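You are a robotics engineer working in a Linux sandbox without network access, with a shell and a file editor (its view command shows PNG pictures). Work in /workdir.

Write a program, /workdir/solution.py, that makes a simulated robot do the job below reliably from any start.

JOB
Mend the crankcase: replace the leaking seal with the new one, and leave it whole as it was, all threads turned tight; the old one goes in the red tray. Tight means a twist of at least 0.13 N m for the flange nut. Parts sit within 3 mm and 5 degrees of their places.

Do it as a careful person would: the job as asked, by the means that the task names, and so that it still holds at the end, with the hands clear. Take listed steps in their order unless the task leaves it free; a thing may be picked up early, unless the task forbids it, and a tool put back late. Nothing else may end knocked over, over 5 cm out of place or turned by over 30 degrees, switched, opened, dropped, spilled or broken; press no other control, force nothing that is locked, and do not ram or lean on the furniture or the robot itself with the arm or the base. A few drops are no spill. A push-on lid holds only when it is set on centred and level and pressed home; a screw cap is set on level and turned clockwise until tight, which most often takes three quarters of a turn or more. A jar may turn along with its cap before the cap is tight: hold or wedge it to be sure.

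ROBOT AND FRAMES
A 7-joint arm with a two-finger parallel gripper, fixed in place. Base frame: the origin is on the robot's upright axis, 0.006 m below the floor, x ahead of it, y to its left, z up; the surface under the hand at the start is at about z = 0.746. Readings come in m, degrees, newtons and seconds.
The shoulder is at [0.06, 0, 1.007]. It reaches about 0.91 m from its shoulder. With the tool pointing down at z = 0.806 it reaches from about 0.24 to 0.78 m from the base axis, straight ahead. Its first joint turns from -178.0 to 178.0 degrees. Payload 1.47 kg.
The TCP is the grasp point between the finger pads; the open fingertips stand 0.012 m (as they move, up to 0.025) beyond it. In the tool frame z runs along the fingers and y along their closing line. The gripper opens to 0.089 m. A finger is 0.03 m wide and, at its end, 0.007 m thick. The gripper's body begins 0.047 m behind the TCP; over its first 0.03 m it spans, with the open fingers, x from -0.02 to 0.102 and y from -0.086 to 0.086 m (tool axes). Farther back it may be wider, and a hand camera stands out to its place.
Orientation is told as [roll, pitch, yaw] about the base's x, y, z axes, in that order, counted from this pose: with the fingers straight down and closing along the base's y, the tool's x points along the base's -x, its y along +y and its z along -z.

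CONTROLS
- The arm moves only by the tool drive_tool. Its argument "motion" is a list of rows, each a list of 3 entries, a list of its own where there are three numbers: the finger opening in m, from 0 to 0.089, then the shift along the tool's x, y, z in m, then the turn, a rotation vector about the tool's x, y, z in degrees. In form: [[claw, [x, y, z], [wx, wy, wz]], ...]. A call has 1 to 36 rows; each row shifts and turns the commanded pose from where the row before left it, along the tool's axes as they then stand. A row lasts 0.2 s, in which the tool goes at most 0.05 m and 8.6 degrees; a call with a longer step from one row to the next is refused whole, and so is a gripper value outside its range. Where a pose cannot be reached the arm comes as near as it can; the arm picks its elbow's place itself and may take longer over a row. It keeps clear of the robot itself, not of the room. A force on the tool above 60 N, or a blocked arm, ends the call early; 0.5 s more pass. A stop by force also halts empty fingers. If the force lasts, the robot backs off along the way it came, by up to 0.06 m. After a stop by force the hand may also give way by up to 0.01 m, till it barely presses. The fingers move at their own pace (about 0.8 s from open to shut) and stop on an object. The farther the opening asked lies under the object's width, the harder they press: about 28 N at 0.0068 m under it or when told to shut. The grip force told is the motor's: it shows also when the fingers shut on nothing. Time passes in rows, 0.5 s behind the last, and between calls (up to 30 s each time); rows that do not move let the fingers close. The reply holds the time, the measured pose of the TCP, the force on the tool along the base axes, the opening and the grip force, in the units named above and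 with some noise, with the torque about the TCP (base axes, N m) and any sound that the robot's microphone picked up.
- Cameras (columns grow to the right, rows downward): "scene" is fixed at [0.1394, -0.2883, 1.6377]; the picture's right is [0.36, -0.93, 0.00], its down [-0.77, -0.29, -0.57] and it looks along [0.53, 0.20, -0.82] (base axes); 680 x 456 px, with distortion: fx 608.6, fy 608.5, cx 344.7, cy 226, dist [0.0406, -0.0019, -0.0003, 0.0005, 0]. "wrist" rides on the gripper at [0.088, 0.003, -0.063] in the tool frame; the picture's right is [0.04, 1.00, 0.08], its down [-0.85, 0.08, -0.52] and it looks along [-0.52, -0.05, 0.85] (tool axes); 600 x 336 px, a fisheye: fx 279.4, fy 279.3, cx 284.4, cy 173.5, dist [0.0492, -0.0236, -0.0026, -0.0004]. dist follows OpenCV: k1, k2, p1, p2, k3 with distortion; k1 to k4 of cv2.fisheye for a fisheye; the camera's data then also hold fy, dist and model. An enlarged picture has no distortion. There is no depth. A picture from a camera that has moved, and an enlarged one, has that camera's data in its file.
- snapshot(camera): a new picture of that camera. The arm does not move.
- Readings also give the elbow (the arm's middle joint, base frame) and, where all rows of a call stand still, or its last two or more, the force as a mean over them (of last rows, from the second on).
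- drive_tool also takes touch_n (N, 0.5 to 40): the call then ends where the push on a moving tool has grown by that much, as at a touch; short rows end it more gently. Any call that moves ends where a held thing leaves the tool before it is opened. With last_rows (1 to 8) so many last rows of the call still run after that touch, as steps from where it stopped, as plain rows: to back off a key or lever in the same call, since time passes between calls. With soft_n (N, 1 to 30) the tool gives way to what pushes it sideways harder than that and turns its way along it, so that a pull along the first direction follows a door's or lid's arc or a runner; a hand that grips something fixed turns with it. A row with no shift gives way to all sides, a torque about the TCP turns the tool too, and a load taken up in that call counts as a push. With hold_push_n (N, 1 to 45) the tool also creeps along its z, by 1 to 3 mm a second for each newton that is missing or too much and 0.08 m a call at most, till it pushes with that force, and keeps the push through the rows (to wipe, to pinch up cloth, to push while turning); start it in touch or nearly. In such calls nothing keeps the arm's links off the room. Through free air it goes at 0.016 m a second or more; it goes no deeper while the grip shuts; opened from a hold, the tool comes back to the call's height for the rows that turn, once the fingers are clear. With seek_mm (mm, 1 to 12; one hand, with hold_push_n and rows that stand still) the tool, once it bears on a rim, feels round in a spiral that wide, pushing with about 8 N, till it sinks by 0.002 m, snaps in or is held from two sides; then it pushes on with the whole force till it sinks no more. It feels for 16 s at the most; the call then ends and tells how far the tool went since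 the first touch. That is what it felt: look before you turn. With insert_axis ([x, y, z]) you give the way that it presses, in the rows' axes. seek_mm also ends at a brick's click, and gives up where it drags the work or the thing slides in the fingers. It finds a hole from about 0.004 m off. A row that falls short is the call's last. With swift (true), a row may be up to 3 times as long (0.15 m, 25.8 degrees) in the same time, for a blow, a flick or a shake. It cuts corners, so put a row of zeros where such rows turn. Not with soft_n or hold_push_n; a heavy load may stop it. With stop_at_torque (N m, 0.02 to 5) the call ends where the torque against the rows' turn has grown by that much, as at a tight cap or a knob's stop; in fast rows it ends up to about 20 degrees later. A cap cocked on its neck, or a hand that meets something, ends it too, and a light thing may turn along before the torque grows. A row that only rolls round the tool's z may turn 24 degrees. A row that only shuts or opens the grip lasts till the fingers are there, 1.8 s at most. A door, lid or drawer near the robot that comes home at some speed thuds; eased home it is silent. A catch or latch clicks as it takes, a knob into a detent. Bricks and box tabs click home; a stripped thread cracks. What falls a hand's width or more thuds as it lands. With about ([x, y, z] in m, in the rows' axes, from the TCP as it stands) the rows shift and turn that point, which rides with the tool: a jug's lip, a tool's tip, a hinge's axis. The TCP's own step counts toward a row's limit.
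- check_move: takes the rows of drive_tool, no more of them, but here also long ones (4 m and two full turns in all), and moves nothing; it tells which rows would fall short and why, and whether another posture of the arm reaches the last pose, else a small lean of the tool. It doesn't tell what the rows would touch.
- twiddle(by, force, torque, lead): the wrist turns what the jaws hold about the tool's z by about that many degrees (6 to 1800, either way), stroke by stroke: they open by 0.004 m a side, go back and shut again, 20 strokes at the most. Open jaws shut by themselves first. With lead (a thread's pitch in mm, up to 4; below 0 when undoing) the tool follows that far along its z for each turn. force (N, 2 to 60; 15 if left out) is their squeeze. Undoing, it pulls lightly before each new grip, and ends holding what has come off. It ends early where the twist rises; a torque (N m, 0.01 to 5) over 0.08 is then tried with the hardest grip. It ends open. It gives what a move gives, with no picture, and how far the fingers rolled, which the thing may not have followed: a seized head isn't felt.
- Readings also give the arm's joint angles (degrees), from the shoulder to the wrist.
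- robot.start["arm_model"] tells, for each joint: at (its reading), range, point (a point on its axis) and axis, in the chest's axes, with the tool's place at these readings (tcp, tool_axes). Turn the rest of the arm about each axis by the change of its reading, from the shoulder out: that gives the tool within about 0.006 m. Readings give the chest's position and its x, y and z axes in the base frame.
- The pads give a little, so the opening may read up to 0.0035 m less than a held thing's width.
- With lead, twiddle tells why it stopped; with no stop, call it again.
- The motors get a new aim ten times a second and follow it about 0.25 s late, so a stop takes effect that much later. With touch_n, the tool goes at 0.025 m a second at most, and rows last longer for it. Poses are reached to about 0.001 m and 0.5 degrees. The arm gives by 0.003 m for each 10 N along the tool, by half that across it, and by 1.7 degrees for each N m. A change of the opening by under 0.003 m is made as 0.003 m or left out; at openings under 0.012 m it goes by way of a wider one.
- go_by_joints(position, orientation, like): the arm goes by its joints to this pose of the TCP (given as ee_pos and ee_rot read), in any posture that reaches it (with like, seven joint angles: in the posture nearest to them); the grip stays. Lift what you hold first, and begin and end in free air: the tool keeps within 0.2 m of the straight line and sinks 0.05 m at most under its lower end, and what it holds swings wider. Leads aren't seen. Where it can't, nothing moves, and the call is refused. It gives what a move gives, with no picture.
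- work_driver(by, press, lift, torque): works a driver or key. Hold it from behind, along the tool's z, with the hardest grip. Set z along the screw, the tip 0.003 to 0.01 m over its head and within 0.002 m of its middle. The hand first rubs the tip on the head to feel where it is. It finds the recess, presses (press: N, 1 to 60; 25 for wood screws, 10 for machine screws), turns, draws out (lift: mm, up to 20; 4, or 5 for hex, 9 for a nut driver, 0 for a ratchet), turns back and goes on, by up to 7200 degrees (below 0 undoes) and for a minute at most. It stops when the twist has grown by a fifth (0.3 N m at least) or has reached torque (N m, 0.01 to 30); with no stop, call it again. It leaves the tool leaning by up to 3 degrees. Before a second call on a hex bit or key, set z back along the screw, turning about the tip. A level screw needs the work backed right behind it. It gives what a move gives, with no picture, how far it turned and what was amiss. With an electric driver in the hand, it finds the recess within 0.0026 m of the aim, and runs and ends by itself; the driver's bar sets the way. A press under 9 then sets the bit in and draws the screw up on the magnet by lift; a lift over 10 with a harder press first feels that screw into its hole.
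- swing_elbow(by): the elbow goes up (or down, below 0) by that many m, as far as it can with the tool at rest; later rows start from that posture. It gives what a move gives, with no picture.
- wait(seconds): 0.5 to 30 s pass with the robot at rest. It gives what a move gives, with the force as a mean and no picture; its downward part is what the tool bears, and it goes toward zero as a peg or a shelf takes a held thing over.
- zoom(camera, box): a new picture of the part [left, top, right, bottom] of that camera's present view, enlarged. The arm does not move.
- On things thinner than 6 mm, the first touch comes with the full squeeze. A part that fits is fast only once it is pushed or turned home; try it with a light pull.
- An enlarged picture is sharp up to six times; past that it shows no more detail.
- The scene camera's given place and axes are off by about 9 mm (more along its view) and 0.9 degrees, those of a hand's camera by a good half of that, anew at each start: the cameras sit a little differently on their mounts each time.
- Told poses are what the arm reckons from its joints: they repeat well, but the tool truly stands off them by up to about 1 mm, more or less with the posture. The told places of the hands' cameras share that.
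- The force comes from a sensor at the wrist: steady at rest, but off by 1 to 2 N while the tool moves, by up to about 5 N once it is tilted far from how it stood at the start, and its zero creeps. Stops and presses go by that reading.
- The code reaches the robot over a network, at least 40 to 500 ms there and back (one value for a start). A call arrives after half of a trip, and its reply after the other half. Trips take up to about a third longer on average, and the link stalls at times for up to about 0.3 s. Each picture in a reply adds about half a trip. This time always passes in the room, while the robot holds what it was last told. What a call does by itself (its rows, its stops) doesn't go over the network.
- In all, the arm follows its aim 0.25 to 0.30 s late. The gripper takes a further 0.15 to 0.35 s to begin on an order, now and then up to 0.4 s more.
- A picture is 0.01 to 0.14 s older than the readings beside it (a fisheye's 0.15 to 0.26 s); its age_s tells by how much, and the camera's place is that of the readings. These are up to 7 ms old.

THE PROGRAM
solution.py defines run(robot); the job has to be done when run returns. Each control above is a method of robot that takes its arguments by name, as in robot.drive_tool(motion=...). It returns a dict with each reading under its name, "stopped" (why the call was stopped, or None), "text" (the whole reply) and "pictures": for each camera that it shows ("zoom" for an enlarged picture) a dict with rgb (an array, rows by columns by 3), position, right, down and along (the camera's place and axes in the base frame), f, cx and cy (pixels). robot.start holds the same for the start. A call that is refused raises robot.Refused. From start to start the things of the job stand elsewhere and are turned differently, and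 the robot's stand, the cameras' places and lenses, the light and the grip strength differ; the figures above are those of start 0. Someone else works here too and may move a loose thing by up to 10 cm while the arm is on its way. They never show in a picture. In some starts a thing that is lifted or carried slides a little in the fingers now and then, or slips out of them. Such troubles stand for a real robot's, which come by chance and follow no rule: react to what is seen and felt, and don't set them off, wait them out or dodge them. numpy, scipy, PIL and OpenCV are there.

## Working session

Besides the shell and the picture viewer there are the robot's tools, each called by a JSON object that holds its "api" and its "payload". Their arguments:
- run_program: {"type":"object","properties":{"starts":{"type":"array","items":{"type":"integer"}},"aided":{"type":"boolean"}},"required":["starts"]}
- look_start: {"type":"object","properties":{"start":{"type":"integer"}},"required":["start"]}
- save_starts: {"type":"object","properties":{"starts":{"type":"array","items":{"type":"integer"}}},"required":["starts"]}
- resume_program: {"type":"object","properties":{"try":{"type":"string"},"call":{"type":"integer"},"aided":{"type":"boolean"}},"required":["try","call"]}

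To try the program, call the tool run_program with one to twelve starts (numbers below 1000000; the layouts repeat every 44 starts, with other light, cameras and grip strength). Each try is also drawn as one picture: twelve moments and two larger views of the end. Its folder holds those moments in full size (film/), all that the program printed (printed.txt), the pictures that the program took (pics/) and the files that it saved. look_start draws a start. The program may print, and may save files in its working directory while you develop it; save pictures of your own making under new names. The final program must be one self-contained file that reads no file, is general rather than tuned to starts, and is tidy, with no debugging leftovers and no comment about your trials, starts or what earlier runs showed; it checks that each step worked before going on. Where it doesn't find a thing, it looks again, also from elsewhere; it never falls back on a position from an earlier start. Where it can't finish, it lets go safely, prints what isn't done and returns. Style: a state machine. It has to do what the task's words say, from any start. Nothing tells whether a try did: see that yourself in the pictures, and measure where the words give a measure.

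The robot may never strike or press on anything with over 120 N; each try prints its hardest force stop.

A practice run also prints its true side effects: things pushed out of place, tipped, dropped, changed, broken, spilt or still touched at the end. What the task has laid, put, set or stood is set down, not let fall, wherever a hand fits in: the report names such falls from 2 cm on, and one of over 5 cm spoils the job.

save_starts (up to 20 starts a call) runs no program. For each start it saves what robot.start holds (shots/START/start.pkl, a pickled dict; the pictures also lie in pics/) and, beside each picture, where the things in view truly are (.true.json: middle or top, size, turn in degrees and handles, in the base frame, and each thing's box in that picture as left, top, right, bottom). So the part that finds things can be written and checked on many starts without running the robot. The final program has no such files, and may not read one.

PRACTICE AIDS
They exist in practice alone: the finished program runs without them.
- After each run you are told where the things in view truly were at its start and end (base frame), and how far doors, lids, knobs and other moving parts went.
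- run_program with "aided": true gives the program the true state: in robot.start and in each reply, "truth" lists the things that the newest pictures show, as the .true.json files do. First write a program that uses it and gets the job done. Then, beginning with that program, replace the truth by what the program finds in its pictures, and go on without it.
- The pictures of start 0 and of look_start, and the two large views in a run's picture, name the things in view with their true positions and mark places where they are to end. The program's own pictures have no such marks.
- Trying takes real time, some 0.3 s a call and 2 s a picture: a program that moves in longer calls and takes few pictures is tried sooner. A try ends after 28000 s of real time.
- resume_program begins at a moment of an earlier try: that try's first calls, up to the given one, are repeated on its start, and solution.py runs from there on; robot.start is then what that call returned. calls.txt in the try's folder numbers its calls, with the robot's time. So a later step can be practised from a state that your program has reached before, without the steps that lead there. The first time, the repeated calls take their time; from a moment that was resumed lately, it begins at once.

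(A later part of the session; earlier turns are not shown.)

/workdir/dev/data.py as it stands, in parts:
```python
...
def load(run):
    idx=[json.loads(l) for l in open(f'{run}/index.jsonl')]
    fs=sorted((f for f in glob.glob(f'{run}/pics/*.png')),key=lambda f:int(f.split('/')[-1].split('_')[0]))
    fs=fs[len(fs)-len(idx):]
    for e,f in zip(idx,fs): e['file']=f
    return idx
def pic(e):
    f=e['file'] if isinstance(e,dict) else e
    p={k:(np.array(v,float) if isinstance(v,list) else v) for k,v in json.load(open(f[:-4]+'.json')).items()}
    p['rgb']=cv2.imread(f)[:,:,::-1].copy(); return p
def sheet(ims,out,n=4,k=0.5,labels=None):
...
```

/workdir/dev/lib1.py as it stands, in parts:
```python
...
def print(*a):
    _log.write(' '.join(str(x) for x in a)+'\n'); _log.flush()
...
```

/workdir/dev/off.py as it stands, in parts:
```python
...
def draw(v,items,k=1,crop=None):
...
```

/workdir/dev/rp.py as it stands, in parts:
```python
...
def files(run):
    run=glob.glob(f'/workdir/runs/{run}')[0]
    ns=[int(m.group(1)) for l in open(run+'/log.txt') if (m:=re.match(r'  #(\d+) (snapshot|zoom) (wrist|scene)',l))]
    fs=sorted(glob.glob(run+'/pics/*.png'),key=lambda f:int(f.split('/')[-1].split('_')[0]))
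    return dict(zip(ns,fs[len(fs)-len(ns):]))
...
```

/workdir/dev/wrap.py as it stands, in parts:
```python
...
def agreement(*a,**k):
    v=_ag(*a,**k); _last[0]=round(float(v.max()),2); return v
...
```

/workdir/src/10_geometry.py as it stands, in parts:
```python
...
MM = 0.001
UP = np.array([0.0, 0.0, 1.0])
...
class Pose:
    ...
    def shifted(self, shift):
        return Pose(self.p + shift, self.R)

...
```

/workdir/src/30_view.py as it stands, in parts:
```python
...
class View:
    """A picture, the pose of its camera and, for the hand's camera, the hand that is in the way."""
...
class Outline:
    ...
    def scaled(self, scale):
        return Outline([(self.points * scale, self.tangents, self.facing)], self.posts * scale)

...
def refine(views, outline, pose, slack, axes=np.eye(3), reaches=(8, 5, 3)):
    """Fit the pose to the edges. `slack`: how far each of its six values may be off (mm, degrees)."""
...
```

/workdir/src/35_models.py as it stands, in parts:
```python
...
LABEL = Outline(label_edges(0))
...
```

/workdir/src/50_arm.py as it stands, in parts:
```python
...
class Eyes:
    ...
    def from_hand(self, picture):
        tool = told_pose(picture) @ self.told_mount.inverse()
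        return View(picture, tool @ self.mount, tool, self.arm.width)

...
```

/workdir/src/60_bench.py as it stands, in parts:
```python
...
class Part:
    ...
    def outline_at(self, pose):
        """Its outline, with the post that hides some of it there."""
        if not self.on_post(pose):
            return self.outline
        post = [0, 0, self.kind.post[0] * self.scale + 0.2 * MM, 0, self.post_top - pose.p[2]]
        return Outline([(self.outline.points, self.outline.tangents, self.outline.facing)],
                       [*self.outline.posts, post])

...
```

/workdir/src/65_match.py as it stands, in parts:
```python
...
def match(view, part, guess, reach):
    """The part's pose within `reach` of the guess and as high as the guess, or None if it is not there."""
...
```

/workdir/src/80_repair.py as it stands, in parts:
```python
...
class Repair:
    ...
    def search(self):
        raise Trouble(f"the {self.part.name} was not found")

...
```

```bash
cd /workdir && cat src/80_repair.py
```

```text
# ---------------------------------------------------------------- the job

TABLE_GUESS = 0.746
STROKE = 60
STROKE_LEAD = THREAD_LEAD * STROKE / 360
TIGHT, TIGHTEN_TO = 0.15, 0.19
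SEAL_PUSHES = 20, 32, 40
MOST_TROUBLES = 6


class State(Enum):
    FIND_CRANKCASE = auto()
    MEASURE = auto()
    SURVEY = auto()
    NEXT_STEP = auto()
    LOCATE = auto()
    SEARCH = auto()
    GRIP = auto()
    UNSCREW = auto()
    LIFT = auto()
    PARK = auto()
    DISCARD = auto()
    FIT = auto()
    PRESS = auto()
    SCREW = auto()
    RECOVER = auto()
    GIVE_UP = auto()
    WITHDRAW = auto()
    DONE = auto()


class Repair:
    """The state machine. Each state is the method of its name and returns the next state.

    A step of the plan takes one part to its goal. LOCATE looks at that part before and after
    everything that is done to it, and picks the next state from where it is seen to be.
    """

    def __init__(self, robot):
        self.robot = robot
        self.arm = Arm(robot)
        self.eyes = Eyes(robot, self.arm)
        self.state = State.FIND_CRANKCASE
        self.label = self.bench = self.part = self.goal = None
        self.plan, self.troubles = [], []
        self.grips = 0

    def run(self):
        while self.state is not State.DONE:
            self.state = self.step()

    def step(self):
        try:
            return getattr(self, self.state.name.lower())()
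        except (Trouble, self.robot.Refused) as trouble:
            self.troubles.append(str(trouble))
            return {State.GIVE_UP: State.WITHDRAW, State.WITHDRAW: State.DONE}.get(self.state, State.RECOVER)

    # ------------------------------------------------------------ getting to know the bench

    def find_crankcase(self):
        """Spot it from where the hand is, else from other places over the bench; confirm it by its label."""
        arm, eyes = self.arm, self.eyes
        for outward in (None, 0, -45, -90, 45):
            if outward is not None:
                arm.unfold(Pose(heading(outward) * 0.45 + UP * (TABLE_GUESS + 0.37), hand_axes(outward + 150)))
            score, rough = max((spot_crankcase(view, TABLE_GUESS) for view in (eyes.wide(), eyes.scene())),
                               key=lambda found: found[0])
            if score > 0.62:
                label = rough.shifted(UP * LABEL_HEIGHT)
                arm.unfold(eyes.overhead(label.outer([0.02, 0, 0.2]), label.yaw))
                view = eyes.close_up(label.outer(LABEL.points), 0.055)
                self.label = match_label(view, label, 0.055, range(-10, 11, 5))
                if self.label:
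                    return State.MEASURE
        raise Trouble("the crankcase was not found")

    def measure(self):
        """Look at the label and the nuts from several sides and feel the pump's top, to calibrate on them."""
        arm, eyes = self.arm, self.eyes
        label, sightings = self.label.at(TABLE_GUESS + LABEL_HEIGHT), []
        arm.claw = 0.0
        for side, place in ((0, (-35, 45, 95)), (0, (-35, -45, 95)), (-120, (0, 0, 65)), (120, (0, 0, 65)),
                            (0, (0, 0, 65))):
            arm.move(Pose(label.outer(np.array(place) * MM), hand_axes(label.yaw + side)))
            view = eyes.close_up(self.label.outer(LABEL.points), 0.022)
            seen = match_label(view, self.label, 0.028)
            if not seen:
                raise Trouble("the pump's label was not seen")
            sightings.append((view, seen.p, UP * LABEL_HEIGHT))
        arm.move(Pose(np.mean([seen for _, seen, _ in sightings[2:]], 0), arm.aim.R).at(label.p[2] + 0.05))
        if not arm.feel(arm.aim.shifted(-UP * 0.07), 4):
            raise Trouble("the pump's top was not felt")
        top = arm.pose.p[2] - tip_reach(arm.width)
        arm.move(arm.aim.shifted(UP * 0.02))

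        self.bench = Bench(*eyes.calibrate(sightings, label, top))
        for nut in sorted(self.bench.nuts, key=lambda nut: wrap(nut.side - label.yaw)):
            crown = self.bench.case.inner(nut.seat.p + UP * nut.height) / nut.scale
            for way_round in (1, -1):
                self.travel(self.above(nut.grasp(self.stroke_end(nut, way_round)), nut).shifted(UP * 0.01), nut.opening)
                view = eyes.close_up(nut.seat.outer(nut.outline.points), 8 * MM)
                seen = match(view, nut, nut.seat, 8 * MM)
                if not seen:
                    raise Trouble("one of the nuts was not seen")
                sightings.append((view, seen.p + UP * nut.height, crown))
        self.bench = Bench(*eyes.calibrate(sightings, label, top))
        return State.SURVEY

    def survey(self):
        """Look round from above for the leaflet, the tray, the new seal and bare table; make the plan."""
        bench = self.bench
        views = list(self.look_round(bench.case.p))
        clutter, shown = np.any([spot_clutter(view, bench.table) for view in views], 0)
        bench.clutter = clutter | ~shown
        score, leaflet = max((spot_leaflet(view, bench.case) for view in views), key=lambda found: found[0])
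        bench.leaflet = leaflet if score > 0.3 else None
        for view in views:
            self.note_tray(view)
        blue = [(strength - flat_distance(point, bench.case.p), point)
                for view in views for strength, point in spot_blue(view, bench.table)]
        if blue:
            bench.new_seal.pose = upright(at_height(max(blue, key=lambda found: found[0])[1], bench.table))
        covers = [*bench.nuts, *bench.spacers, bench.pump, bench.shield]
        self.plan = [(part, State.PARK) for part in covers] + [(bench.old_seal, State.DISCARD)]
        self.plan += [(part, State.FIT) for part in (bench.new_seal, *covers[::-1])]
        return State.NEXT_STEP

    def look_round(self, point):
        """Wide pictures from above the point, to its sides."""
        outward = bearing(point)
        place = heading(outward) * np.clip(np.hypot(*point[:2]), 0.4, 0.58) + UP * (self.bench.table + 0.39)
        for side, lean in ((-90, 0), (0, 20), (90, 0)):
            self.travel(self.eyes.overhead(place, outward + side, lean), WIDEST)
            yield self.eyes.wide()

    def note_tray(self, view):
        """Take the tray's place from the picture if it shows one near the crankcase."""
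        for pose, size in spot_trays(view, self.bench.table):
            if flat_distance(pose.p, self.bench.case.p) < 0.5:
                self.bench.tray, self.bench.tray_size = pose, size
                return True
        return False

    # ------------------------------------------------------------ moving about and looking

    def travel(self, goal, opening=None):
        """Go up, over everything on the way, and down to the goal."""
        arm, bench = self.arm, self.bench
        load = [hand_points(arm.claw), hand_points(opening or arm.claw)]
        load = np.concatenate(load + [part.hold.outer(part.surface()) for part in bench.parts if part.hold])
        direct = np.array([pose.outer(load) for pose in way(arm.aim, goal, 0.01, eased=False)])
        if np.linalg.norm((direct[-1] - arm.aim.outer(load))[:, :2], axis=1).max() < 0.02:
            z = max(arm.aim.p[2], goal.p[2])
        else:
            swept = np.array([pose.outer(load) for pose in way(arm.aim.at(0), goal.at(0), 0.01, eased=False)])
            z = max(0.015 - bench.clearance(swept, 0.012), bench.table + 0.06 - swept[..., 2].min())
        corners = [pose.at(z) for pose in (arm.aim, goal) if pose.p[2] < z - MM]
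        arm.claw = opening or arm.claw
        arm.move(*corners, goal)

    def above(self, tool, part):
        """The tool pose raised till the fingertips are clear of the part and of its post."""
        top = part.pose.outer(part.surface())[:, 2].max()
        top = max(top, part.post_top) + 0.012 if part.on_post() else top + 0.025
        return tool.shifted(UP * (top - tool.outer(hand_points(part.opening))[:, 2].min()))

    def look_at(self, part, reach):
        """Go above where the part is thought to be, ready to grip; returns its pose as seen, or None."""
        self.travel(self.above(self.bench.grasp(part), part), part.opening)
        view = self.eyes.close_up(part.pose.outer(part.outline.points), reach)
        return match(view, part, part.pose, reach)

    def look_in_hand(self):
        """See how the held part lies in the fingers; returns True if it has slid since the last look."""
        part = self.part
        view = self.eyes.close_up((self.arm.pose @ part.hold).outer(part.outline.points), 6 * MM)
        seen = match_held(view, part, self.seen_hold, MM) or match_held(view, part, self.seen_hold, 8 * MM)
        if not seen:
            raise Trouble(f"the {part.name} is no longer seen in the fingers")
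        slide = seen @ self.seen_hold.inverse()
        points = self.seen_hold.outer(part.outline.points)
        if np.linalg.norm(slide.outer(points) - points, axis=1).mean() < 0.8 * MM:
            return False
        part.hold, self.seen_hold = slide @ part.hold, seen
        return True

    def holding(self):
        """Whether the fingers are still kept apart by the part they took."""
        return bool(self.part and self.part.hold) and self.arm.width > self.arm.claw + 0.15 * self.part.kind.squeeze

    def let_go(self, room=None):
        """Open the fingers, note where the part is left, and rise clear of it."""
        arm, part = self.arm, self.part
        if part.hold:
            part.pose, part.hold = arm.pose @ part.hold, None
        arm.grip(part.width + room if room else part.opening)
        arm.move(arm.aim.at(max(arm.aim.p[2], self.above(arm.aim, part).p[2])))

    # ------------------------------------------------------------ choosing what to do

    def next_step(self):
        self.troubles, self.grips = [], 0
        if not self.plan:
            print("Done: the new seal is in, the crankcase is whole and tight, the old seal is in the tray.")
            return State.WITHDRAW
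        self.part, self.goal = self.plan.pop(0)
        return State.LOCATE

    def locate(self):
        part = self.part
        seen = part.pose and self.look_at(part, 4 * MM if part.on_post() else 15 * MM)
        if not seen:
            return State.SEARCH
        moved = flat_distance(seen.p, part.pose.p)
        part.pose = seen
        if moved > 4 * MM:
            return State.LOCATE
        if self.goal is State.FIT and part.on_post():
            if not part.fast:
                return State.SCREW if part.kind is NUT else State.PRESS
            if np.linalg.norm(seen.p - part.seat.p) < 2 * MM:
                return State.NEXT_STEP
        if self.goal is State.PARK and not part.on_post():
            return State.NEXT_STEP
        if self.goal is State.DISCARD and not part.on_post() and self.in_tray(part):
            return State.NEXT_STEP
        return State.GRIP

    def in_tray(self, part):
        bench = self.bench
        self.arm.move(self.arm.aim.at(bench.table + 0.16))
        self.note_tray(self.eyes.wide())
        return box_distance(bench.tray.inner(part.pose.p), -bench.tray_size / 2, bench.tray_size / 2) < -0.012

    def search(self):
        raise Trouble(f"the {self.part.name} was not found")

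    # ------------------------------------------------------------ taking a part

    def close_on(self, part):
        """Go down round the part from above it and shut the fingers."""
        arm, grasp = self.arm, self.bench.grasp(part)
        self.travel(self.above(grasp, part), part.opening)
        if arm.feel(grasp, 7, 5 * MM):
            raise Trouble(f"the fingers met something on the way to the {part.name}")
        arm.grip(part.width - part.kind.squeeze)
        if not -3.5 * MM < arm.width - part.width < 2 * MM:
            raise Trouble(f"the fingers did not shut on the {part.name}")

    def grip(self):
        arm, part = self.arm, self.part
        self.grips += 1
        if self.grips > MOST_TROUBLES:
            raise Trouble(f"the {part.name} does not stay where it is put")
        self.close_on(part)
        side = wrist_angles(arm.aim)[1]
        guess = upright(part.pose.p, side - part.kind.sides[0])
        view = self.eyes.close_up(guess.outer(part.outline.points), 6 * MM)
        seen = match(view, part, guess, 3 * MM)
        if not seen:
            raise Trouble(f"the {part.name} was not seen between the fingers")
        part.pose, part.hold = seen, view.tool.inverse() @ seen
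        self.seen_hold = not part.on_post() and match_held(view, part, part.hold, MM) or part.hold
        self.square = np.linalg.norm(wrist_angles(arm.aim)[0]) < 2
        if part.on_post() and part.fast and self.goal is not State.FIT:
            part.seat = upright(seen.p, seen.yaw if part.kind is PUMP else part.seat.yaw)
        part.fast = False
        return State.UNSCREW if part.kind is NUT and part.on_post() else State.LIFT

    def stroke_end(self, nut, way_round):
        """The camera's bearing at the end of a stroke: clockwise for 1, the other way for -1."""
        outward = bearing(nut.seat.p)
        most = WRIST_RANGE - STROKE / 2
        middle = wrap(nut.side - outward)
        return outward + middle + np.clip(np.clip(middle, -most, most) - middle, -15, 15) - way_round * STROKE / 2

    def unscrew(self):
        """Undo the nut by strokes that keep the hand off the pump, till a light pull lifts it."""
        arm, nut = self.arm, self.part
        arm.roll(wrist_angles(arm.aim)[1] - self.stroke_end(nut, -1))
        left = max(0, nut.seat.p[2] + THREAD_LENGTH * nut.scale - nut.pose.p[2])
        climbs = [STROKE_LEAD] * int(left / STROKE_LEAD)
        for _ in range(8):
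            arm.strokes(-STROKE, nut.opening, climbs + [0])
            turning = arm.aim
            if not arm.feel(turning.shifted(UP * 5 * MM), 5) and self.holding():
                return State.LIFT
            arm.grip(nut.opening)
            arm.move(turning)
            arm.grip(nut.width - nut.kind.squeeze)
            climbs = [STROKE_LEAD, 0]
        raise Trouble("the nut does not come off")

    def lift(self):
        arm, part = self.arm, self.part
        if part.on_post():
            rise = part.post_top + 6 * MM - (arm.aim @ part.hold).p[2]
            if arm.feel(arm.aim.shifted(UP * rise), 40 if part.kind.post is SHAFT else 12, 5 * MM):
                raise Trouble(f"the {part.name} does not come off")
        else:
            arm.move(arm.aim.shifted(UP * 0.012))
        return self.goal if self.square or self.goal is not State.FIT else State.PARK

    # ------------------------------------------------------------ putting it down

    def resting(self, axes, spot):
        """The tool pose with these axes at which the held part, or else a finger, rests on the spot."""
        part, tool = self.part, Pose(STILL, axes)
        surface = (tool @ part.hold).outer(part.surface())
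        lowest = min(surface[:, 2].min(), tool.outer(hand_points(part.width))[:, 2].min())
        return tool.shifted(spot - at_height((tool @ part.hold).p, lowest))

    def set_down(self, spot, leans=(0,)):
        """Carry the held part to the spot and lower it till it touches."""
        arm, part = self.arm, self.part
        for _ in range(3):
            level = [turn(UP * yaw) @ part.hold.R.T for yaw in range(0, 360, 15)]
            side = wrist_angles(arm.aim)[1]
            tool = self.bench.roomiest(
                [(lean / 8 + abs(wrap(bearing(axes[:, 0]) - side)) / 150,
                  self.resting(turn(heading(bearing(axes[:, 0]) - 90) * lean) @ axes, spot))
                 for axes in level for lean in leans], part)
            self.travel(tool.shifted(UP * 0.01))
            if not self.look_in_hand():
                break
        if not arm.feel(tool.shifted(-UP * 0.012), 9 if part.kind is PUMP else 3.5):
            raise Trouble(f"nothing was felt under the {part.name}")
        if abs(arm.pose.p[2] - tool.p[2]) > 4 * MM:
            raise Trouble(f"the {part.name} did not come down level with its spot")

    def park(self):
        part = self.part
        self.set_down(self.bench.free_spot(part, part.pose.p))
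        self.let_go()
        part.pose = upright(at_height(part.pose.p, self.bench.table), part.pose.yaw)
        return State.LOCATE

    def discard(self):
        arm, bench, part = self.arm, self.bench, self.part
        places = [bench.tray.p] if bench.tray else []
        for place, side in [(place, side) for place in places + [bench.case.p] for side in (-70, 0, 70)]:
            outward = bearing(place)
            self.travel(Pose(heading(outward) * min(np.hypot(*place[:2]), 0.68) + UP * (bench.table + 0.2),
                             hand_axes(outward + side)))
            if self.note_tray(self.eyes.wide()):
                break
        else:
            raise Trouble("the red tray was not found")
        self.set_down(bench.tray.p + UP * TRAY_FLOOR, (0, 8, 16, 24, 32))
        self.let_go(8 * MM)
        part.pose = upright(at_height(part.pose.p, bench.table + TRAY_FLOOR))
        return State.LOCATE

    def fit(self):
        """Lower the held part over its post, feeling round for the way in if it lands on the tip."""
        arm, part = self.arm, self.part
        seat = part.seat
        if part.kind is NUT:
            seat = upright(seat.p + UP * THREAD_LENGTH * part.scale, self.stroke_end(part, -1))
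        over = UP * (part.post_top + 4 * MM - seat.p[2])
        self.travel(seat.shifted(over) @ part.hold.inverse())
        if self.look_in_hand() and self.grips < 3:
            return State.PARK
        force, short = {NUT: (3.5, 1.3 * MM), SPACER: (6, 2 * MM), PUMP: (11, 2 * MM),
                        SHIELD: (6, 2 * MM), NEW_SEAL: (8, 25 * MM)}[part.kind]
        for offset in [np.zeros(3)] + [heading(part.side + angle) * 1.2 * MM for angle in (0, 180, 90, 270)]:
            tool = seat.shifted(offset) @ part.hold.inverse()
            arm.align(tool.at(arm.aim.p[2]))
            for _ in range(2):
                arm.feel(tool.shifted(-UP * (force * 0.6 + 2) * MM), force, 2.5 * MM)
                if arm.pose.p[2] - tool.p[2] < short:
                    part.fast = part.kind not in (NUT, NEW_SEAL)
                    if part.kind is NUT:
                        arm.roll(STROKE)
                    self.let_go()
                    part.pose = upright(seat.p, part.pose.yaw)
                    return State.PRESS if part.kind is NEW_SEAL else State.LOCATE
            arm.move(arm.aim.shifted(UP * 4 * MM))
            self.look_in_hand()
        raise Trouble(f"the {part.name} does not go on")

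    # ------------------------------------------------------------ making it fast

    def press(self):
        """Push the seal home with a fingertip on either side of the shaft."""
        arm, seal = self.arm, self.part
        opening = 2 * SHAFT[0] * seal.scale + 6 * MM
        home = Pose(seal.seat.p + UP * (seal.height + tip_reach(opening)), hand_axes(seal.side))
        self.travel(self.above(home, seal), opening)
        for force in SEAL_PUSHES:
            arm.feel(home.shifted(-UP * 0.03), force, 3 * MM)
            if arm.heard:
                break
        proud = arm.pose.p[2] - home.p[2]
        arm.move(self.above(home, seal))
        if proud > MM:
            raise Trouble("the new seal does not go home")
        seal.pose, seal.fast = seal.seat, True
        return State.LOCATE

    def screw(self):
        """Run the nut down by quick strokes, feel for its seat by slow ones, and tighten it by small turns."""
        arm, nut = self.arm, self.part
        slack = arm.twist
        self.close_on(nut)
        end = self.stroke_end(nut, 1)
        seated = arm.roll(wrist_angles(arm.aim)[1] - end, 5, stop_at_torque=0.06)
        quick = int((nut.pose.p[2] - nut.seat.p[2]) / STROKE_LEAD) - 6
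        if quick > 0 and not seated:
            arm.strokes(STROKE, nut.opening, [-STROKE_LEAD] * quick)
        lowest = nut.grasp(end).p[2] + nut.seat.p[2] - nut.pose.p[2]
        for _ in range(18):
            while seated or arm.twist - slack > 0.05:
                if self.tighten(slack, end):
                    self.let_go()
                    nut.pose, nut.fast = nut.seat, True
                    return State.LOCATE
                seated = arm.roll(max(0, wrist_angles(arm.aim)[1] - end), 5, stop_at_torque=0.06)
            arm.grip(nut.opening)
            arm.move(arm.aim.at(max(lowest, arm.aim.p[2] - STROKE_LEAD)))
            arm.roll(-STROKE)
            slack = arm.twist
            arm.grip(nut.width - nut.kind.squeeze)
            seated = arm.roll(STROKE, 5, stop_at_torque=0.06)
        raise Trouble("the nut does not get tight")

    def tighten(self, slack, end):
        """Turn on by small steps while the twist grows; returns False if the nut turns freely after all."""
        arm, twists = self.arm, [self.arm.twist - slack]
        while twists[-1] < TIGHTEN_TO and wrist_angles(arm.aim)[1] > end - 18:
            arm.roll(3)
            twists.append(arm.twist - slack)
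            if max(twists) < 0.04:
                return False
            if twists[-1] < max(twists) - 0.03:
                break
        if max(twists) < TIGHT:
            raise Trouble("the fingers slipped round the nut before it was tight")
        return True

    # ------------------------------------------------------------ trouble, and the end

    def recover(self):
        """Put down or let go of what is in the hand, and take the step up again."""
        if len(self.troubles) > MOST_TROUBLES:
            return State.GIVE_UP
        if not self.part:
            self.arm.move(self.arm.aim.at(TABLE_GUESS + 0.32))
            return State.FIND_CRANKCASE
        if self.holding() and not self.part.on_post(self.arm.pose @ self.part.hold):
            return State.PARK
        if self.part.pose:
            self.let_go()
        return State.LOCATE

    def give_up(self):
        arm, part = self.arm, self.part
        tasks = {State.PARK: "take off the {}", State.DISCARD: "put the {} in the red tray", State.FIT: "fit the {}"}
        left = [tasks[goal].format(part.name) for part, goal in [(part, self.goal)] + self.plan if part]
        print(f"Stopped: {self.troubles[-1]}. Not done: {', '.join(left) or 'the whole job'}.")
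        if self.holding():
            arm.feel(arm.aim.at(self.bench.table), 9, 5 * MM)
        if part and part.pose:
            self.let_go()
        return State.WITHDRAW

    def withdraw(self):
        arm = self.arm
        if self.bench:
            outward = bearing(self.bench.case.p)
            self.travel(Pose(heading(outward) * 0.42 + UP * (self.bench.table + 0.32), hand_axes(outward)), WIDEST)
        else:
            arm.move(arm.aim.at(TABLE_GUESS + 0.32))
        return State.DONE


def run(robot):
    Repair(robot).run()
```

```bash
cd /workdir; cat dev/off.py dev/rp.py dev/ed.py; tail -30 runs/019_start1/log.txt | cut -c1-260
```

```text
import sys,glob; sys.path.insert(0,'/workdir/dev')
from data import *
for _f in sorted(glob.glob('/workdir/src/*.py')): exec(compile(open(_f).read(),_f,'exec'))
def toolpose(e): return Pose(e['p'],Rotation.from_euler('xyz',e['rot'],degrees=True).as_matrix()@FINGERS_DOWN)
def draw(v,items,k=1,crop=None):
    im=cv2.resize(v.rgb,None,fx=k,fy=k,interpolation=cv2.INTER_CUBIC)
    im=np.clip(im*(110/max(40,im.mean())),0,255).astype(np.uint8)
    for o,p in items:
        X=p.outer(o.points); m=o.exposed(p.inner(v.pose.p))&v.shows(X)
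        for u in (v.project(X[m])+0.5)*k-0.5: cv2.circle(im,tuple(int(round(a*8)) for a in u),8,(0,255,0),-1,cv2.LINE_AA,3)
    if crop:
        c=(v.project(items[0][1].outer(items[0][0].points)).mean(0)*k); im=cv2.getRectSubPix(im,(crop,crop),(float(round(c[0])),float(round(c[1]))))
    return im
"""rp.py cols scale run:call,call ...  -> view/m.png ; files(run) maps call number -> picture file"""
import sys,glob,re; sys.path.insert(0,'/workdir/dev')
from data import *
def files(run):
    run=glob.glob(f'/workdir/runs/{run}')[0]
    ns=[int(m.group(1)) for l in open(run+'/log.txt') if (m:=re.match(r'  #(\d+) (snapshot|zoom) (wrist|scene)',l))]
    fs=sorted(glob.glob(run+'/pics/*.png'),key=lambda f:int(f.split('/')[-1].split('_')[0]))
    return dict(zip(ns,fs[len(fs)-len(ns):]))
if __name__=='__main__':
    ims=[];lb=[]
    for a in sys.argv[3:]:
        run,ns=a.split(':'); F=files(run)
        for n in ns.split(','):
            lo,hi=(n.split('-')*2)[:2]
            for k in F:
                if int(lo)<=k<=int(hi): ims.append(pic(F[k])['rgb']); lb.append(f'{run} #{k}')
    sheet(ims,'/workdir/view/m.png',int(sys.argv[1]),float(sys.argv[2]),lb)
def sub(f,*pairs):
    p='/workdir/src/'+f; s=open(p).read()
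    for a,b in zip(pairs[::2],pairs[1::2]):
        if isinstance(a,tuple):
            i=s.index(a[0]); j=s.index(a[1],i+1) if a[1] else len(s); s=s[:i]+b+s[j:]
        else:
            assert s.count(a)==1,(f,s.count(a),a); s=s.replace(a,b)
    open(p,'w').write(s)
  #163 t641 drive 16  [379.7, -358.5, 768.7] [0.4, 0.0, 59.9] F [0.1, 0.3, 0.1] T 0.0 w 18.4 22.6 j [-5.0, 3.0, 70.0]  
  #164 zoom wrist
    held spacer score 0.72 d ([-1.8, -0.03, 1.81], [-0.0, -1.1, 0.0]) [380.3, -357.2, 741.2] true [380.0, -359.0] foot 0.743 tilt 0 yaw -90.0 (0.1s)
  #165 t643 drive 5  [379.5, -360.1, 771.1] [0.2, 0.7, 59.9] F [0.1, 0.2, -0.1] T 0.0 w 18.4 22.5 j [-5.0, 2.0, 70.0]  
  #166 zoom wrist
    held spacer score 0.71 d ([-0.16, -0.01, 0.16], [0.0, -0.1, 0.0]) [380.1, -358.9, 743.2] true [380.0, -360.0] foot 0.746 tilt 1 yaw -90.0 (0.1s)
  #167 t645 drive 11 {'touch': 3.5} [380.0, -360.3, 760.1] [-0.2, 0.9, 59.9] F [-0.1, 0.2, 0.5] T 0.01 w 18.4 22.5 j [-3.0, 1.0, 72.0] STOP stopped in row 8: the force on the tool changed by as much as was asked; the commanded pose now lies on the ro 
  #168 t646 drive 1  [380.0, -360.3, 760.1] [-0.2, 0.9, 59.9] F [-0.1, 0.2, 0.2] T 0.0 w 30.4 0.1 j [-3.0, 1.0, 72.0]  
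  #169 t648 drive 4  [379.9, -360.6, 789.0] [-0.2, 0.9, 59.9] F [0.0, 0.1, 0.2] T 0.0 w 30.4 0.1 j [-4.0, 0.0, 72.0]  
STATE LOCATE spacer PARK call 169 t 647.9 real 596
  #170 t654 drive 23  [380.4, -359.0, 790.2] [0.1, 0.0, 134.8] F [0.1, 0.1, 0.3] T 0.0 w 30.4 0.0 j [4.0, -2.0, -1.0]  
  #171 zoom wrist
    match spacer score 0.9 guess [380.6, -359.2, 733.8] -> ([380.0, -361.0, 733.8], -120.0, 0) true [380.0, -361.0] foot 0.735 tilt 0 yaw -89.0 (0.3s)
STATE NEXT_STEP spacer PARK call 171 t 653.5 real 600
STATE LOCATE pump PARK call 171 t 653.5 real 600
  #172 t659 drive 22  [552.5, -177.6, 931.8] [0.1, 0.1, 79.1] F [0.2, 0.3, 0.3] T 0.0 w 88.4 0.1 j [18.0, -4.0, 84.0]  
  #173 zoom wrist
    match pump score 0.52 guess [565.4, -180.2, 805.6] -> None true [587.0, -184.0] foot 0.806 tilt 0 yaw -101.0 (0.4s)
STATE SEARCH pump PARK call 173 t 659.0 real 604
TROUBLE the pump was not found
STATE RECOVER pump PARK call 173 t 659.0 real 604
  #174 t660 drive 1  [552.5, -177.6, 931.9] [0.1, 0.1, 79.1] F [0.0, 0.3, 0.4] T 0.0 w 88.4 0.1 j [18.0, -4.0, 84.0]  
  #175 t662 drive 3  [552.5, -177.6, 931.9] [0.1, 0.1, 79.1] F [0.2, 0.4, 0.3] T 0.0 w 88.4 0.1 j [18.0, -4.0, 84.0]  
STATE LOCATE pump PARK call 175 t 661.5 real 605
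  #176 t663 drive 3  [552.5, -177.6, 931.9] [0.1, 0.1, 79.1] F [0.0, 0.3, 0.4] T 0.0 w 88.4 0.0 j [18.0, -4.0, 84.0]  
  #177 zoom wrist
    match pump score 0.53 guess [565.4, -180.2, 805.6] -> None true [587.0, -184.0] foot 0.806 tilt 0 yaw -101.0 (0.4s)
STATE SEARCH pump PARK call 177 t 662.8 real 607
TROUBLE the pump was not found
STATE RECOVER pump PARK call 177 t 662.8 real 607
```

```bash
cd /workdir && cut -c1-230 runs/019_start0/log.txt | head -50; ls runs/019_start0 runs/019_start0/pics | head -60
```

```text
  #1 snapshot wrist
STATE FIND_CRANKCASE None None call 1 t 0 real 0
  #2 snapshot wrist
  #3 snapshot scene
  #4 t5 go_by 0  [558.4, -181.3, 1033.1] [0.0, 20.0, 167.9] F [0.3, -0.1, -0.1] T 0.0 w 88.8 0.1 j [5.0, 5.0, -12.0]  
  #5 t6 drive 3  [558.4, -180.8, 1033.4] [0.0, 20.0, 168.1] F [0.4, -0.1, -0.1] T 0.0 w 88.8 0.0 j [5.0, 5.0, -12.0]  
  #6 zoom wrist
STATE MEASURE None None call 6 t 5.9 real 13
  #7 t14 drive 6  [600.1, -140.4, 1017.5] [0.1, 0.1, 167.5] F [0.1, -0.2, -0.1] T 0.0 w 0.0 17.5 j [8.0, -2.0, -0.0]  
  #8 zoom wrist
TROUBLE the pump's label was not seen
STATE RECOVER None None call 8 t 13.5 real 18
  #9 t15 drive 4  [599.4, -140.4, 1065.7] [0.1, 0.1, 167.4] F [0.2, -0.1, -0.1] T 0.0 w 0.0 16.9 j [8.0, -2.0, -1.0]  
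STATE FIND_CRANKCASE None None call 9 t 15.4 real 20
  #10 snapshot wrist
  #11 snapshot scene
  #12 t18 go_by 0  [559.2, -181.3, 1033.6] [-0.1, 19.9, 167.9] F [0.6, -0.4, -0.2] T 0.02 w 0.0 16.9 j [5.0, 5.0, -12.0]  
  #13 t19 drive 3  [559.6, -180.9, 1033.5] [0.0, 19.8, 168.0] F [0.5, -0.3, -0.3] T 0.02 w 0.0 17.4 j [5.0, 5.0, -12.0]  
  #14 zoom wrist
STATE MEASURE None None call 14 t 19.3 real 32
  #15 t27 drive 6  [599.8, -140.4, 1017.3] [-0.1, 0.1, 167.7] F [0.0, -0.1, 0.0] T 0.0 w 0.0 17.8 j [8.0, -2.0, -1.0]  
  #16 zoom wrist
  #17 t29 drive 6  [579.4, -228.3, 1017.3] [-0.1, 0.1, 167.7] F [0.1, 0.3, 0.0] T -0.01 w 0.0 17.8 j [8.0, -2.0, -10.0]  
  #18 zoom wrist
  #19 t35 drive 25  [624.0, -192.0, 987.6] [0.1, -0.1, 47.7] F [-0.1, 0.0, 0.0] T 0.0 w 0.0 17.7 j [-7.0, 3.0, 112.0]  
  #20 zoom wrist
  #21 t44 drive 36  [624.1, -192.1, 987.0] [0.1, -0.2, -97.7] F [-0.2, 0.3, -0.1] T 0.0 w 0.0 17.3 j [24.0, -11.0, -95.0]  
  #22 t46 drive 11  [624.1, -192.3, 987.5] [0.1, -0.2, -72.5] F [0.2, 0.1, -0.2] T 0.0 w 0.0 17.3 j [28.0, -13.0, -119.0]  
  #23 zoom wrist
TROUBLE the pump's label was not seen
STATE RECOVER None None call 23 t 46.4 real 55
runs/019_start0:
calls.txt
film
film.png
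log.txt
pics
printed.txt
solution.py
st
states.pkl

runs/019_start0/pics:
000_scene.json
000_scene.png
000_wrist.json
000_wrist.png
001_wrist.json
001_wrist.png
002_wrist.json
002_wrist.png
003_scene.json
003_scene.png
007_zoom.json
007_zoom.png
010_zoom.json
010_zoom.png
012_wrist.json
012_wrist.png
013_scene.json
013_scene.png
016_zoom.json
016_zoom.png
019_zoom.json
019_zoom.png
021_zoom.json
021_zoom.png
024_zoom.json
024_zoom.png
028_zoom.json
028_zoom.png
```

```bash
cd /workdir && cat dev/data.py | head -50; cat runs/019_start0/pics/010_zoom.json; cat > dev/live.py <<'EOF'
"""offline access to dev runs: job(run,call) -> nearest earlier pickled state; vw(run,call) -> View"""
import sys; sys.path.insert(0,'/workdir/dev')
import off; from off import *
from rp import files
import pickle,zlib,io,re
class _U(pickle.Unpickler):
    def persistent_load(s,k): return None if k=='_RB' else eval(k,vars(off))
def job(run,call):
    st=pickle.load(open(f'/workdir/runs/{run}/states.pkl','rb')); k=max(n for n in st if n<=call)
    return _U(io.BytesIO(zlib.decompress(st[k]))).load()
def width_at(run,call):
    w=0.089
    for l in open(f'/workdir/runs/{run}/log.txt'):
        m=re.match(r'  #(\d+) t.* w (\S+) ',l)
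        if m and int(m.group(1))<=call: w=float(m.group(2))/1e3
    return w
def vw(run,call,j=None):
    j=j or job(run,call); j.arm.width=width_at(run,call); f=files(run)[call]
    return View(pic(f)) if 'scene' in f else j.eyes.from_hand(pic(f))
EOF
cat > /tmp/t.py <<'EOF'
import sys; sys.path.insert(0,'/workdir/dev')
from live import *
ims=[];lb=[]
for run,c in (('019_start0',6),('019_start0',8),('019_start0',16),('019_start0',23),('019_start1',8),('019_start8',8)):
    j=job(run,c); v=vw(run,c,j); g=j.label
    ray=g.p-v.pose.p; ray/=np.linalg.norm(ray)
    p=search(v,LABEL,[g.shifted(ray*d*MM) for d in (-24,-12,0,12,24)],0.028,1.3*MM)
    q=refine([v],LABEL,p,[5,5,10,0,0,5],reaches=(12,8,5,3))
    print(run,c,g.p.round(4),round(g.yaw,1),p.p.round(4),q.p.round(4),round(q.yaw,1),agreement(v,LABEL,q,1.5))
    ims.append(draw(v,[(LABEL,q)])); lb.append(f'{run} {c}')
sheet(ims,'/workdir/view/m.png',3,0.8,lb)
EOF
python3 /tmp/t.py
```

```text
import json, glob, cv2, numpy as np
def load(run):
    idx=[json.loads(l) for l in open(f'{run}/index.jsonl')]
    fs=sorted((f for f in glob.glob(f'{run}/pics/*.png')),key=lambda f:int(f.split('/')[-1].split('_')[0]))
    fs=fs[len(fs)-len(idx):]
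    for e,f in zip(idx,fs): e['file']=f
    return idx
def pic(e):
    f=e['file'] if isinstance(e,dict) else e
    p={k:(np.array(v,float) if isinstance(v,list) else v) for k,v in json.load(open(f[:-4]+'.json')).items()}
    p['rgb']=cv2.imread(f)[:,:,::-1].copy(); return p
def sheet(ims,out,n=4,k=0.5,labels=None):
    ims=[cv2.resize(i,None,fx=k,fy=k,interpolation=cv2.INTER_AREA) for i in ims]
    H=max(i.shape[0] for i in ims); W=max(i.shape[1] for i in ims); cells=[]
    for j,i in enumerate(ims):
        c=np.zeros((H,W,3),np.uint8); c[:i.shape[0],:i.shape[1]]=i[:,:,::-1]
        if labels: cv2.putText(c,str(labels[j]),(3,13),0,0.45,(0,255,0),1)
        cells.append(c)
    while len(cells)%n: cells.append(np.zeros((H,W,3),np.uint8))
    cv2.imwrite(out,np.vstack([np.hstack(cells[j:j+n]) for j in range(0,len(cells),n)]))
if __name__=='__main__':
    import sys,re
    n=int(sys.argv[1]); k=float(sys.argv[2]); pat=sys.argv[3]
    es=[e for r in sys.argv[4:] for e in load(r) if re.search(pat,e['tag'])]
    sheet([pic(e)['rgb'] for e in es],'view/m.png',n,k,[e['file'].split('/')[-1].split('_')[0]+' '+e['tag'] for e in es])
{"position": [0.6856, -0.1612, 1.08], "right": [-0.1763, -0.9811, -0.0796], "down": [-0.8485, 0.1105, 0.5176], "along": [-0.499, 0.1588, -0.8519], "f": 1101.7, "cx": -111.6, "cy": 540.0, "age_s": 0.193}019_start0 6 [ 0.6238 -0.1921  0.9276] -12.5 [ 0.6238 -0.1921  0.9276] [ 0.6238 -0.1921  0.9276] -12.5 [0.98157364]
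019_start0 8 [ 0.6238 -0.1921  0.9276] -12.5 [ 0.6309 -0.1886  0.9385] [ 0.6303 -0.1875  0.9381] -12.5 [0.72440862]
019_start0 16 [ 0.624  -0.1919  0.9276] -12.5 [ 0.6266 -0.1906  0.9276] [ 0.6253 -0.1911  0.9246] -12.4 [0.98813893]
019_start0 23 [ 0.624  -0.1919  0.9276] -12.5 [ 0.6156 -0.1774  0.9374] [ 0.6157 -0.1744  0.9432] -12.5 [0.58123707]
019_start1 8 [ 0.5639 -0.1802  0.9015] -11.1 [ 0.565  -0.1767  0.9127] [ 0.5619 -0.179   0.9023] -11.1 [0.98141682]
019_start8 8 [0.5778 0.0755 0.9444] 11.1 [0.5817 0.082  0.9444] [0.5804 0.08   0.9409] 11.1 [0.98260442]
```

View /workdir/view/m.png

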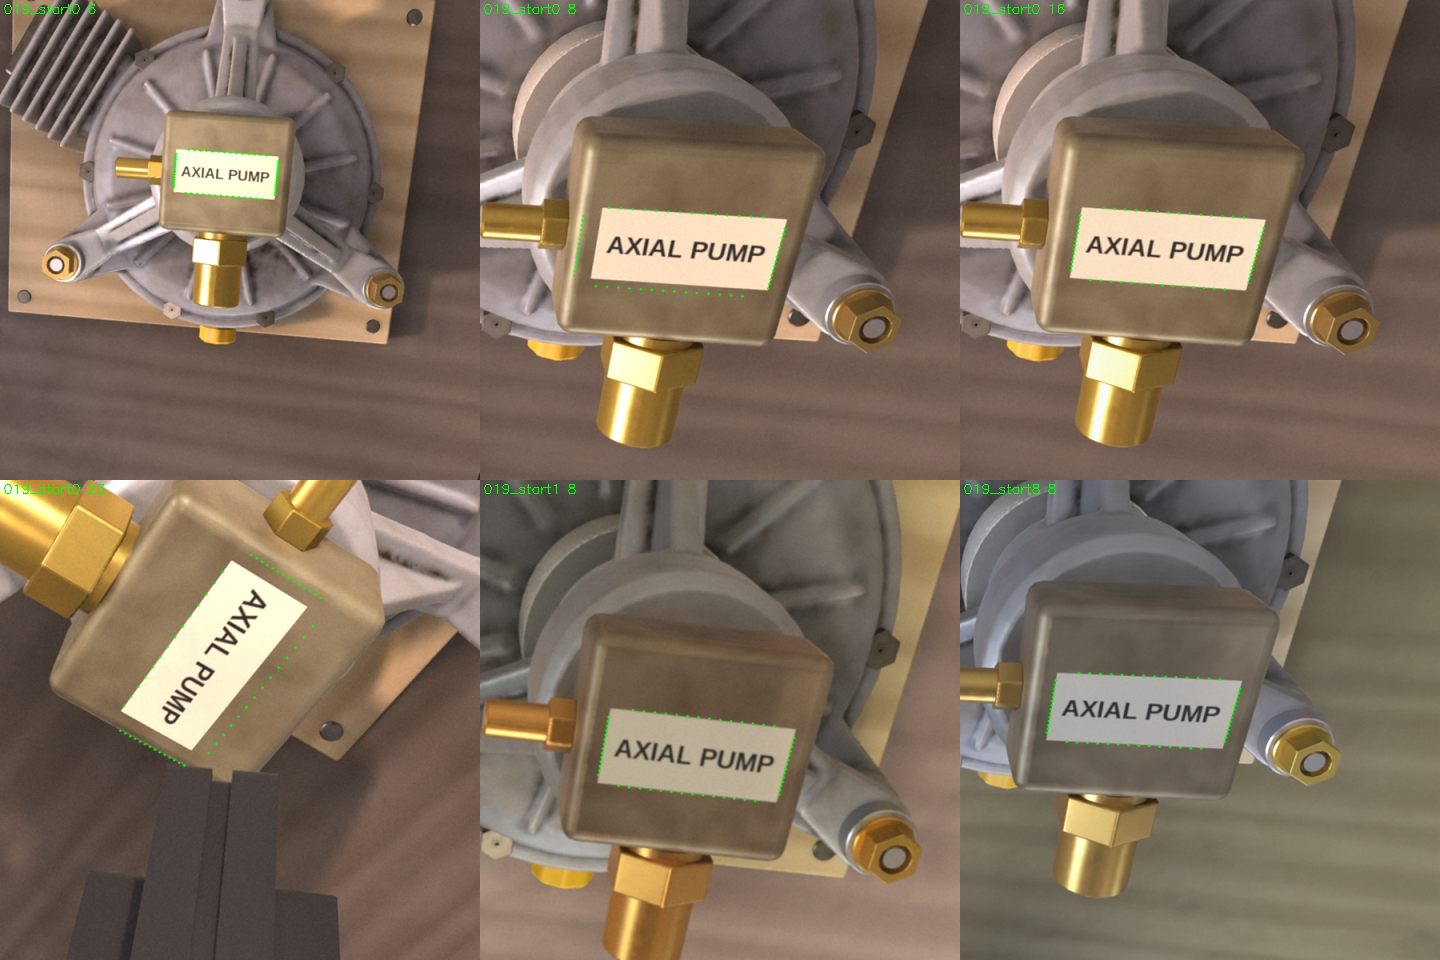

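```bash
cd /workdir && cat > /tmp/t.py <<'EOF'
import sys; sys.path.insert(0,'/workdir/dev')
from live import *
ims=[];lb=[]
for run,c in (('019_start1',173),('019_start8',176)):
    j=job(run,c); v=vw(run,c,j); P=j.bench.pump
    o=P.outline_at(P.pose)
    ims.append(draw(v,[(o,P.pose)],1.5)); lb.append(f'{run} {c}')
    L=LABEL.scaled(P.scale); g=P.pose.shifted(UP*0.1032*P.scale)
    q=refine([v],L,g,[5,5,10,0,0,5],reaches=(12,8,5,3)); print(((q.p-g.p)*1e3).round(2),q.yaw-g.yaw, np.linalg.norm(g.p-v.pose.p))
sheet(ims,'/workdir/view/m.png',2,1,lb)
EOF
python3 /tmp/t.py
```

```text
[-0.27 -0.43  0.7 ] -0.05189331661407337 0.12945971936540343
[ 0.01 -1.32  1.7 ] -0.15968013319645102 0.12503749956126772
```

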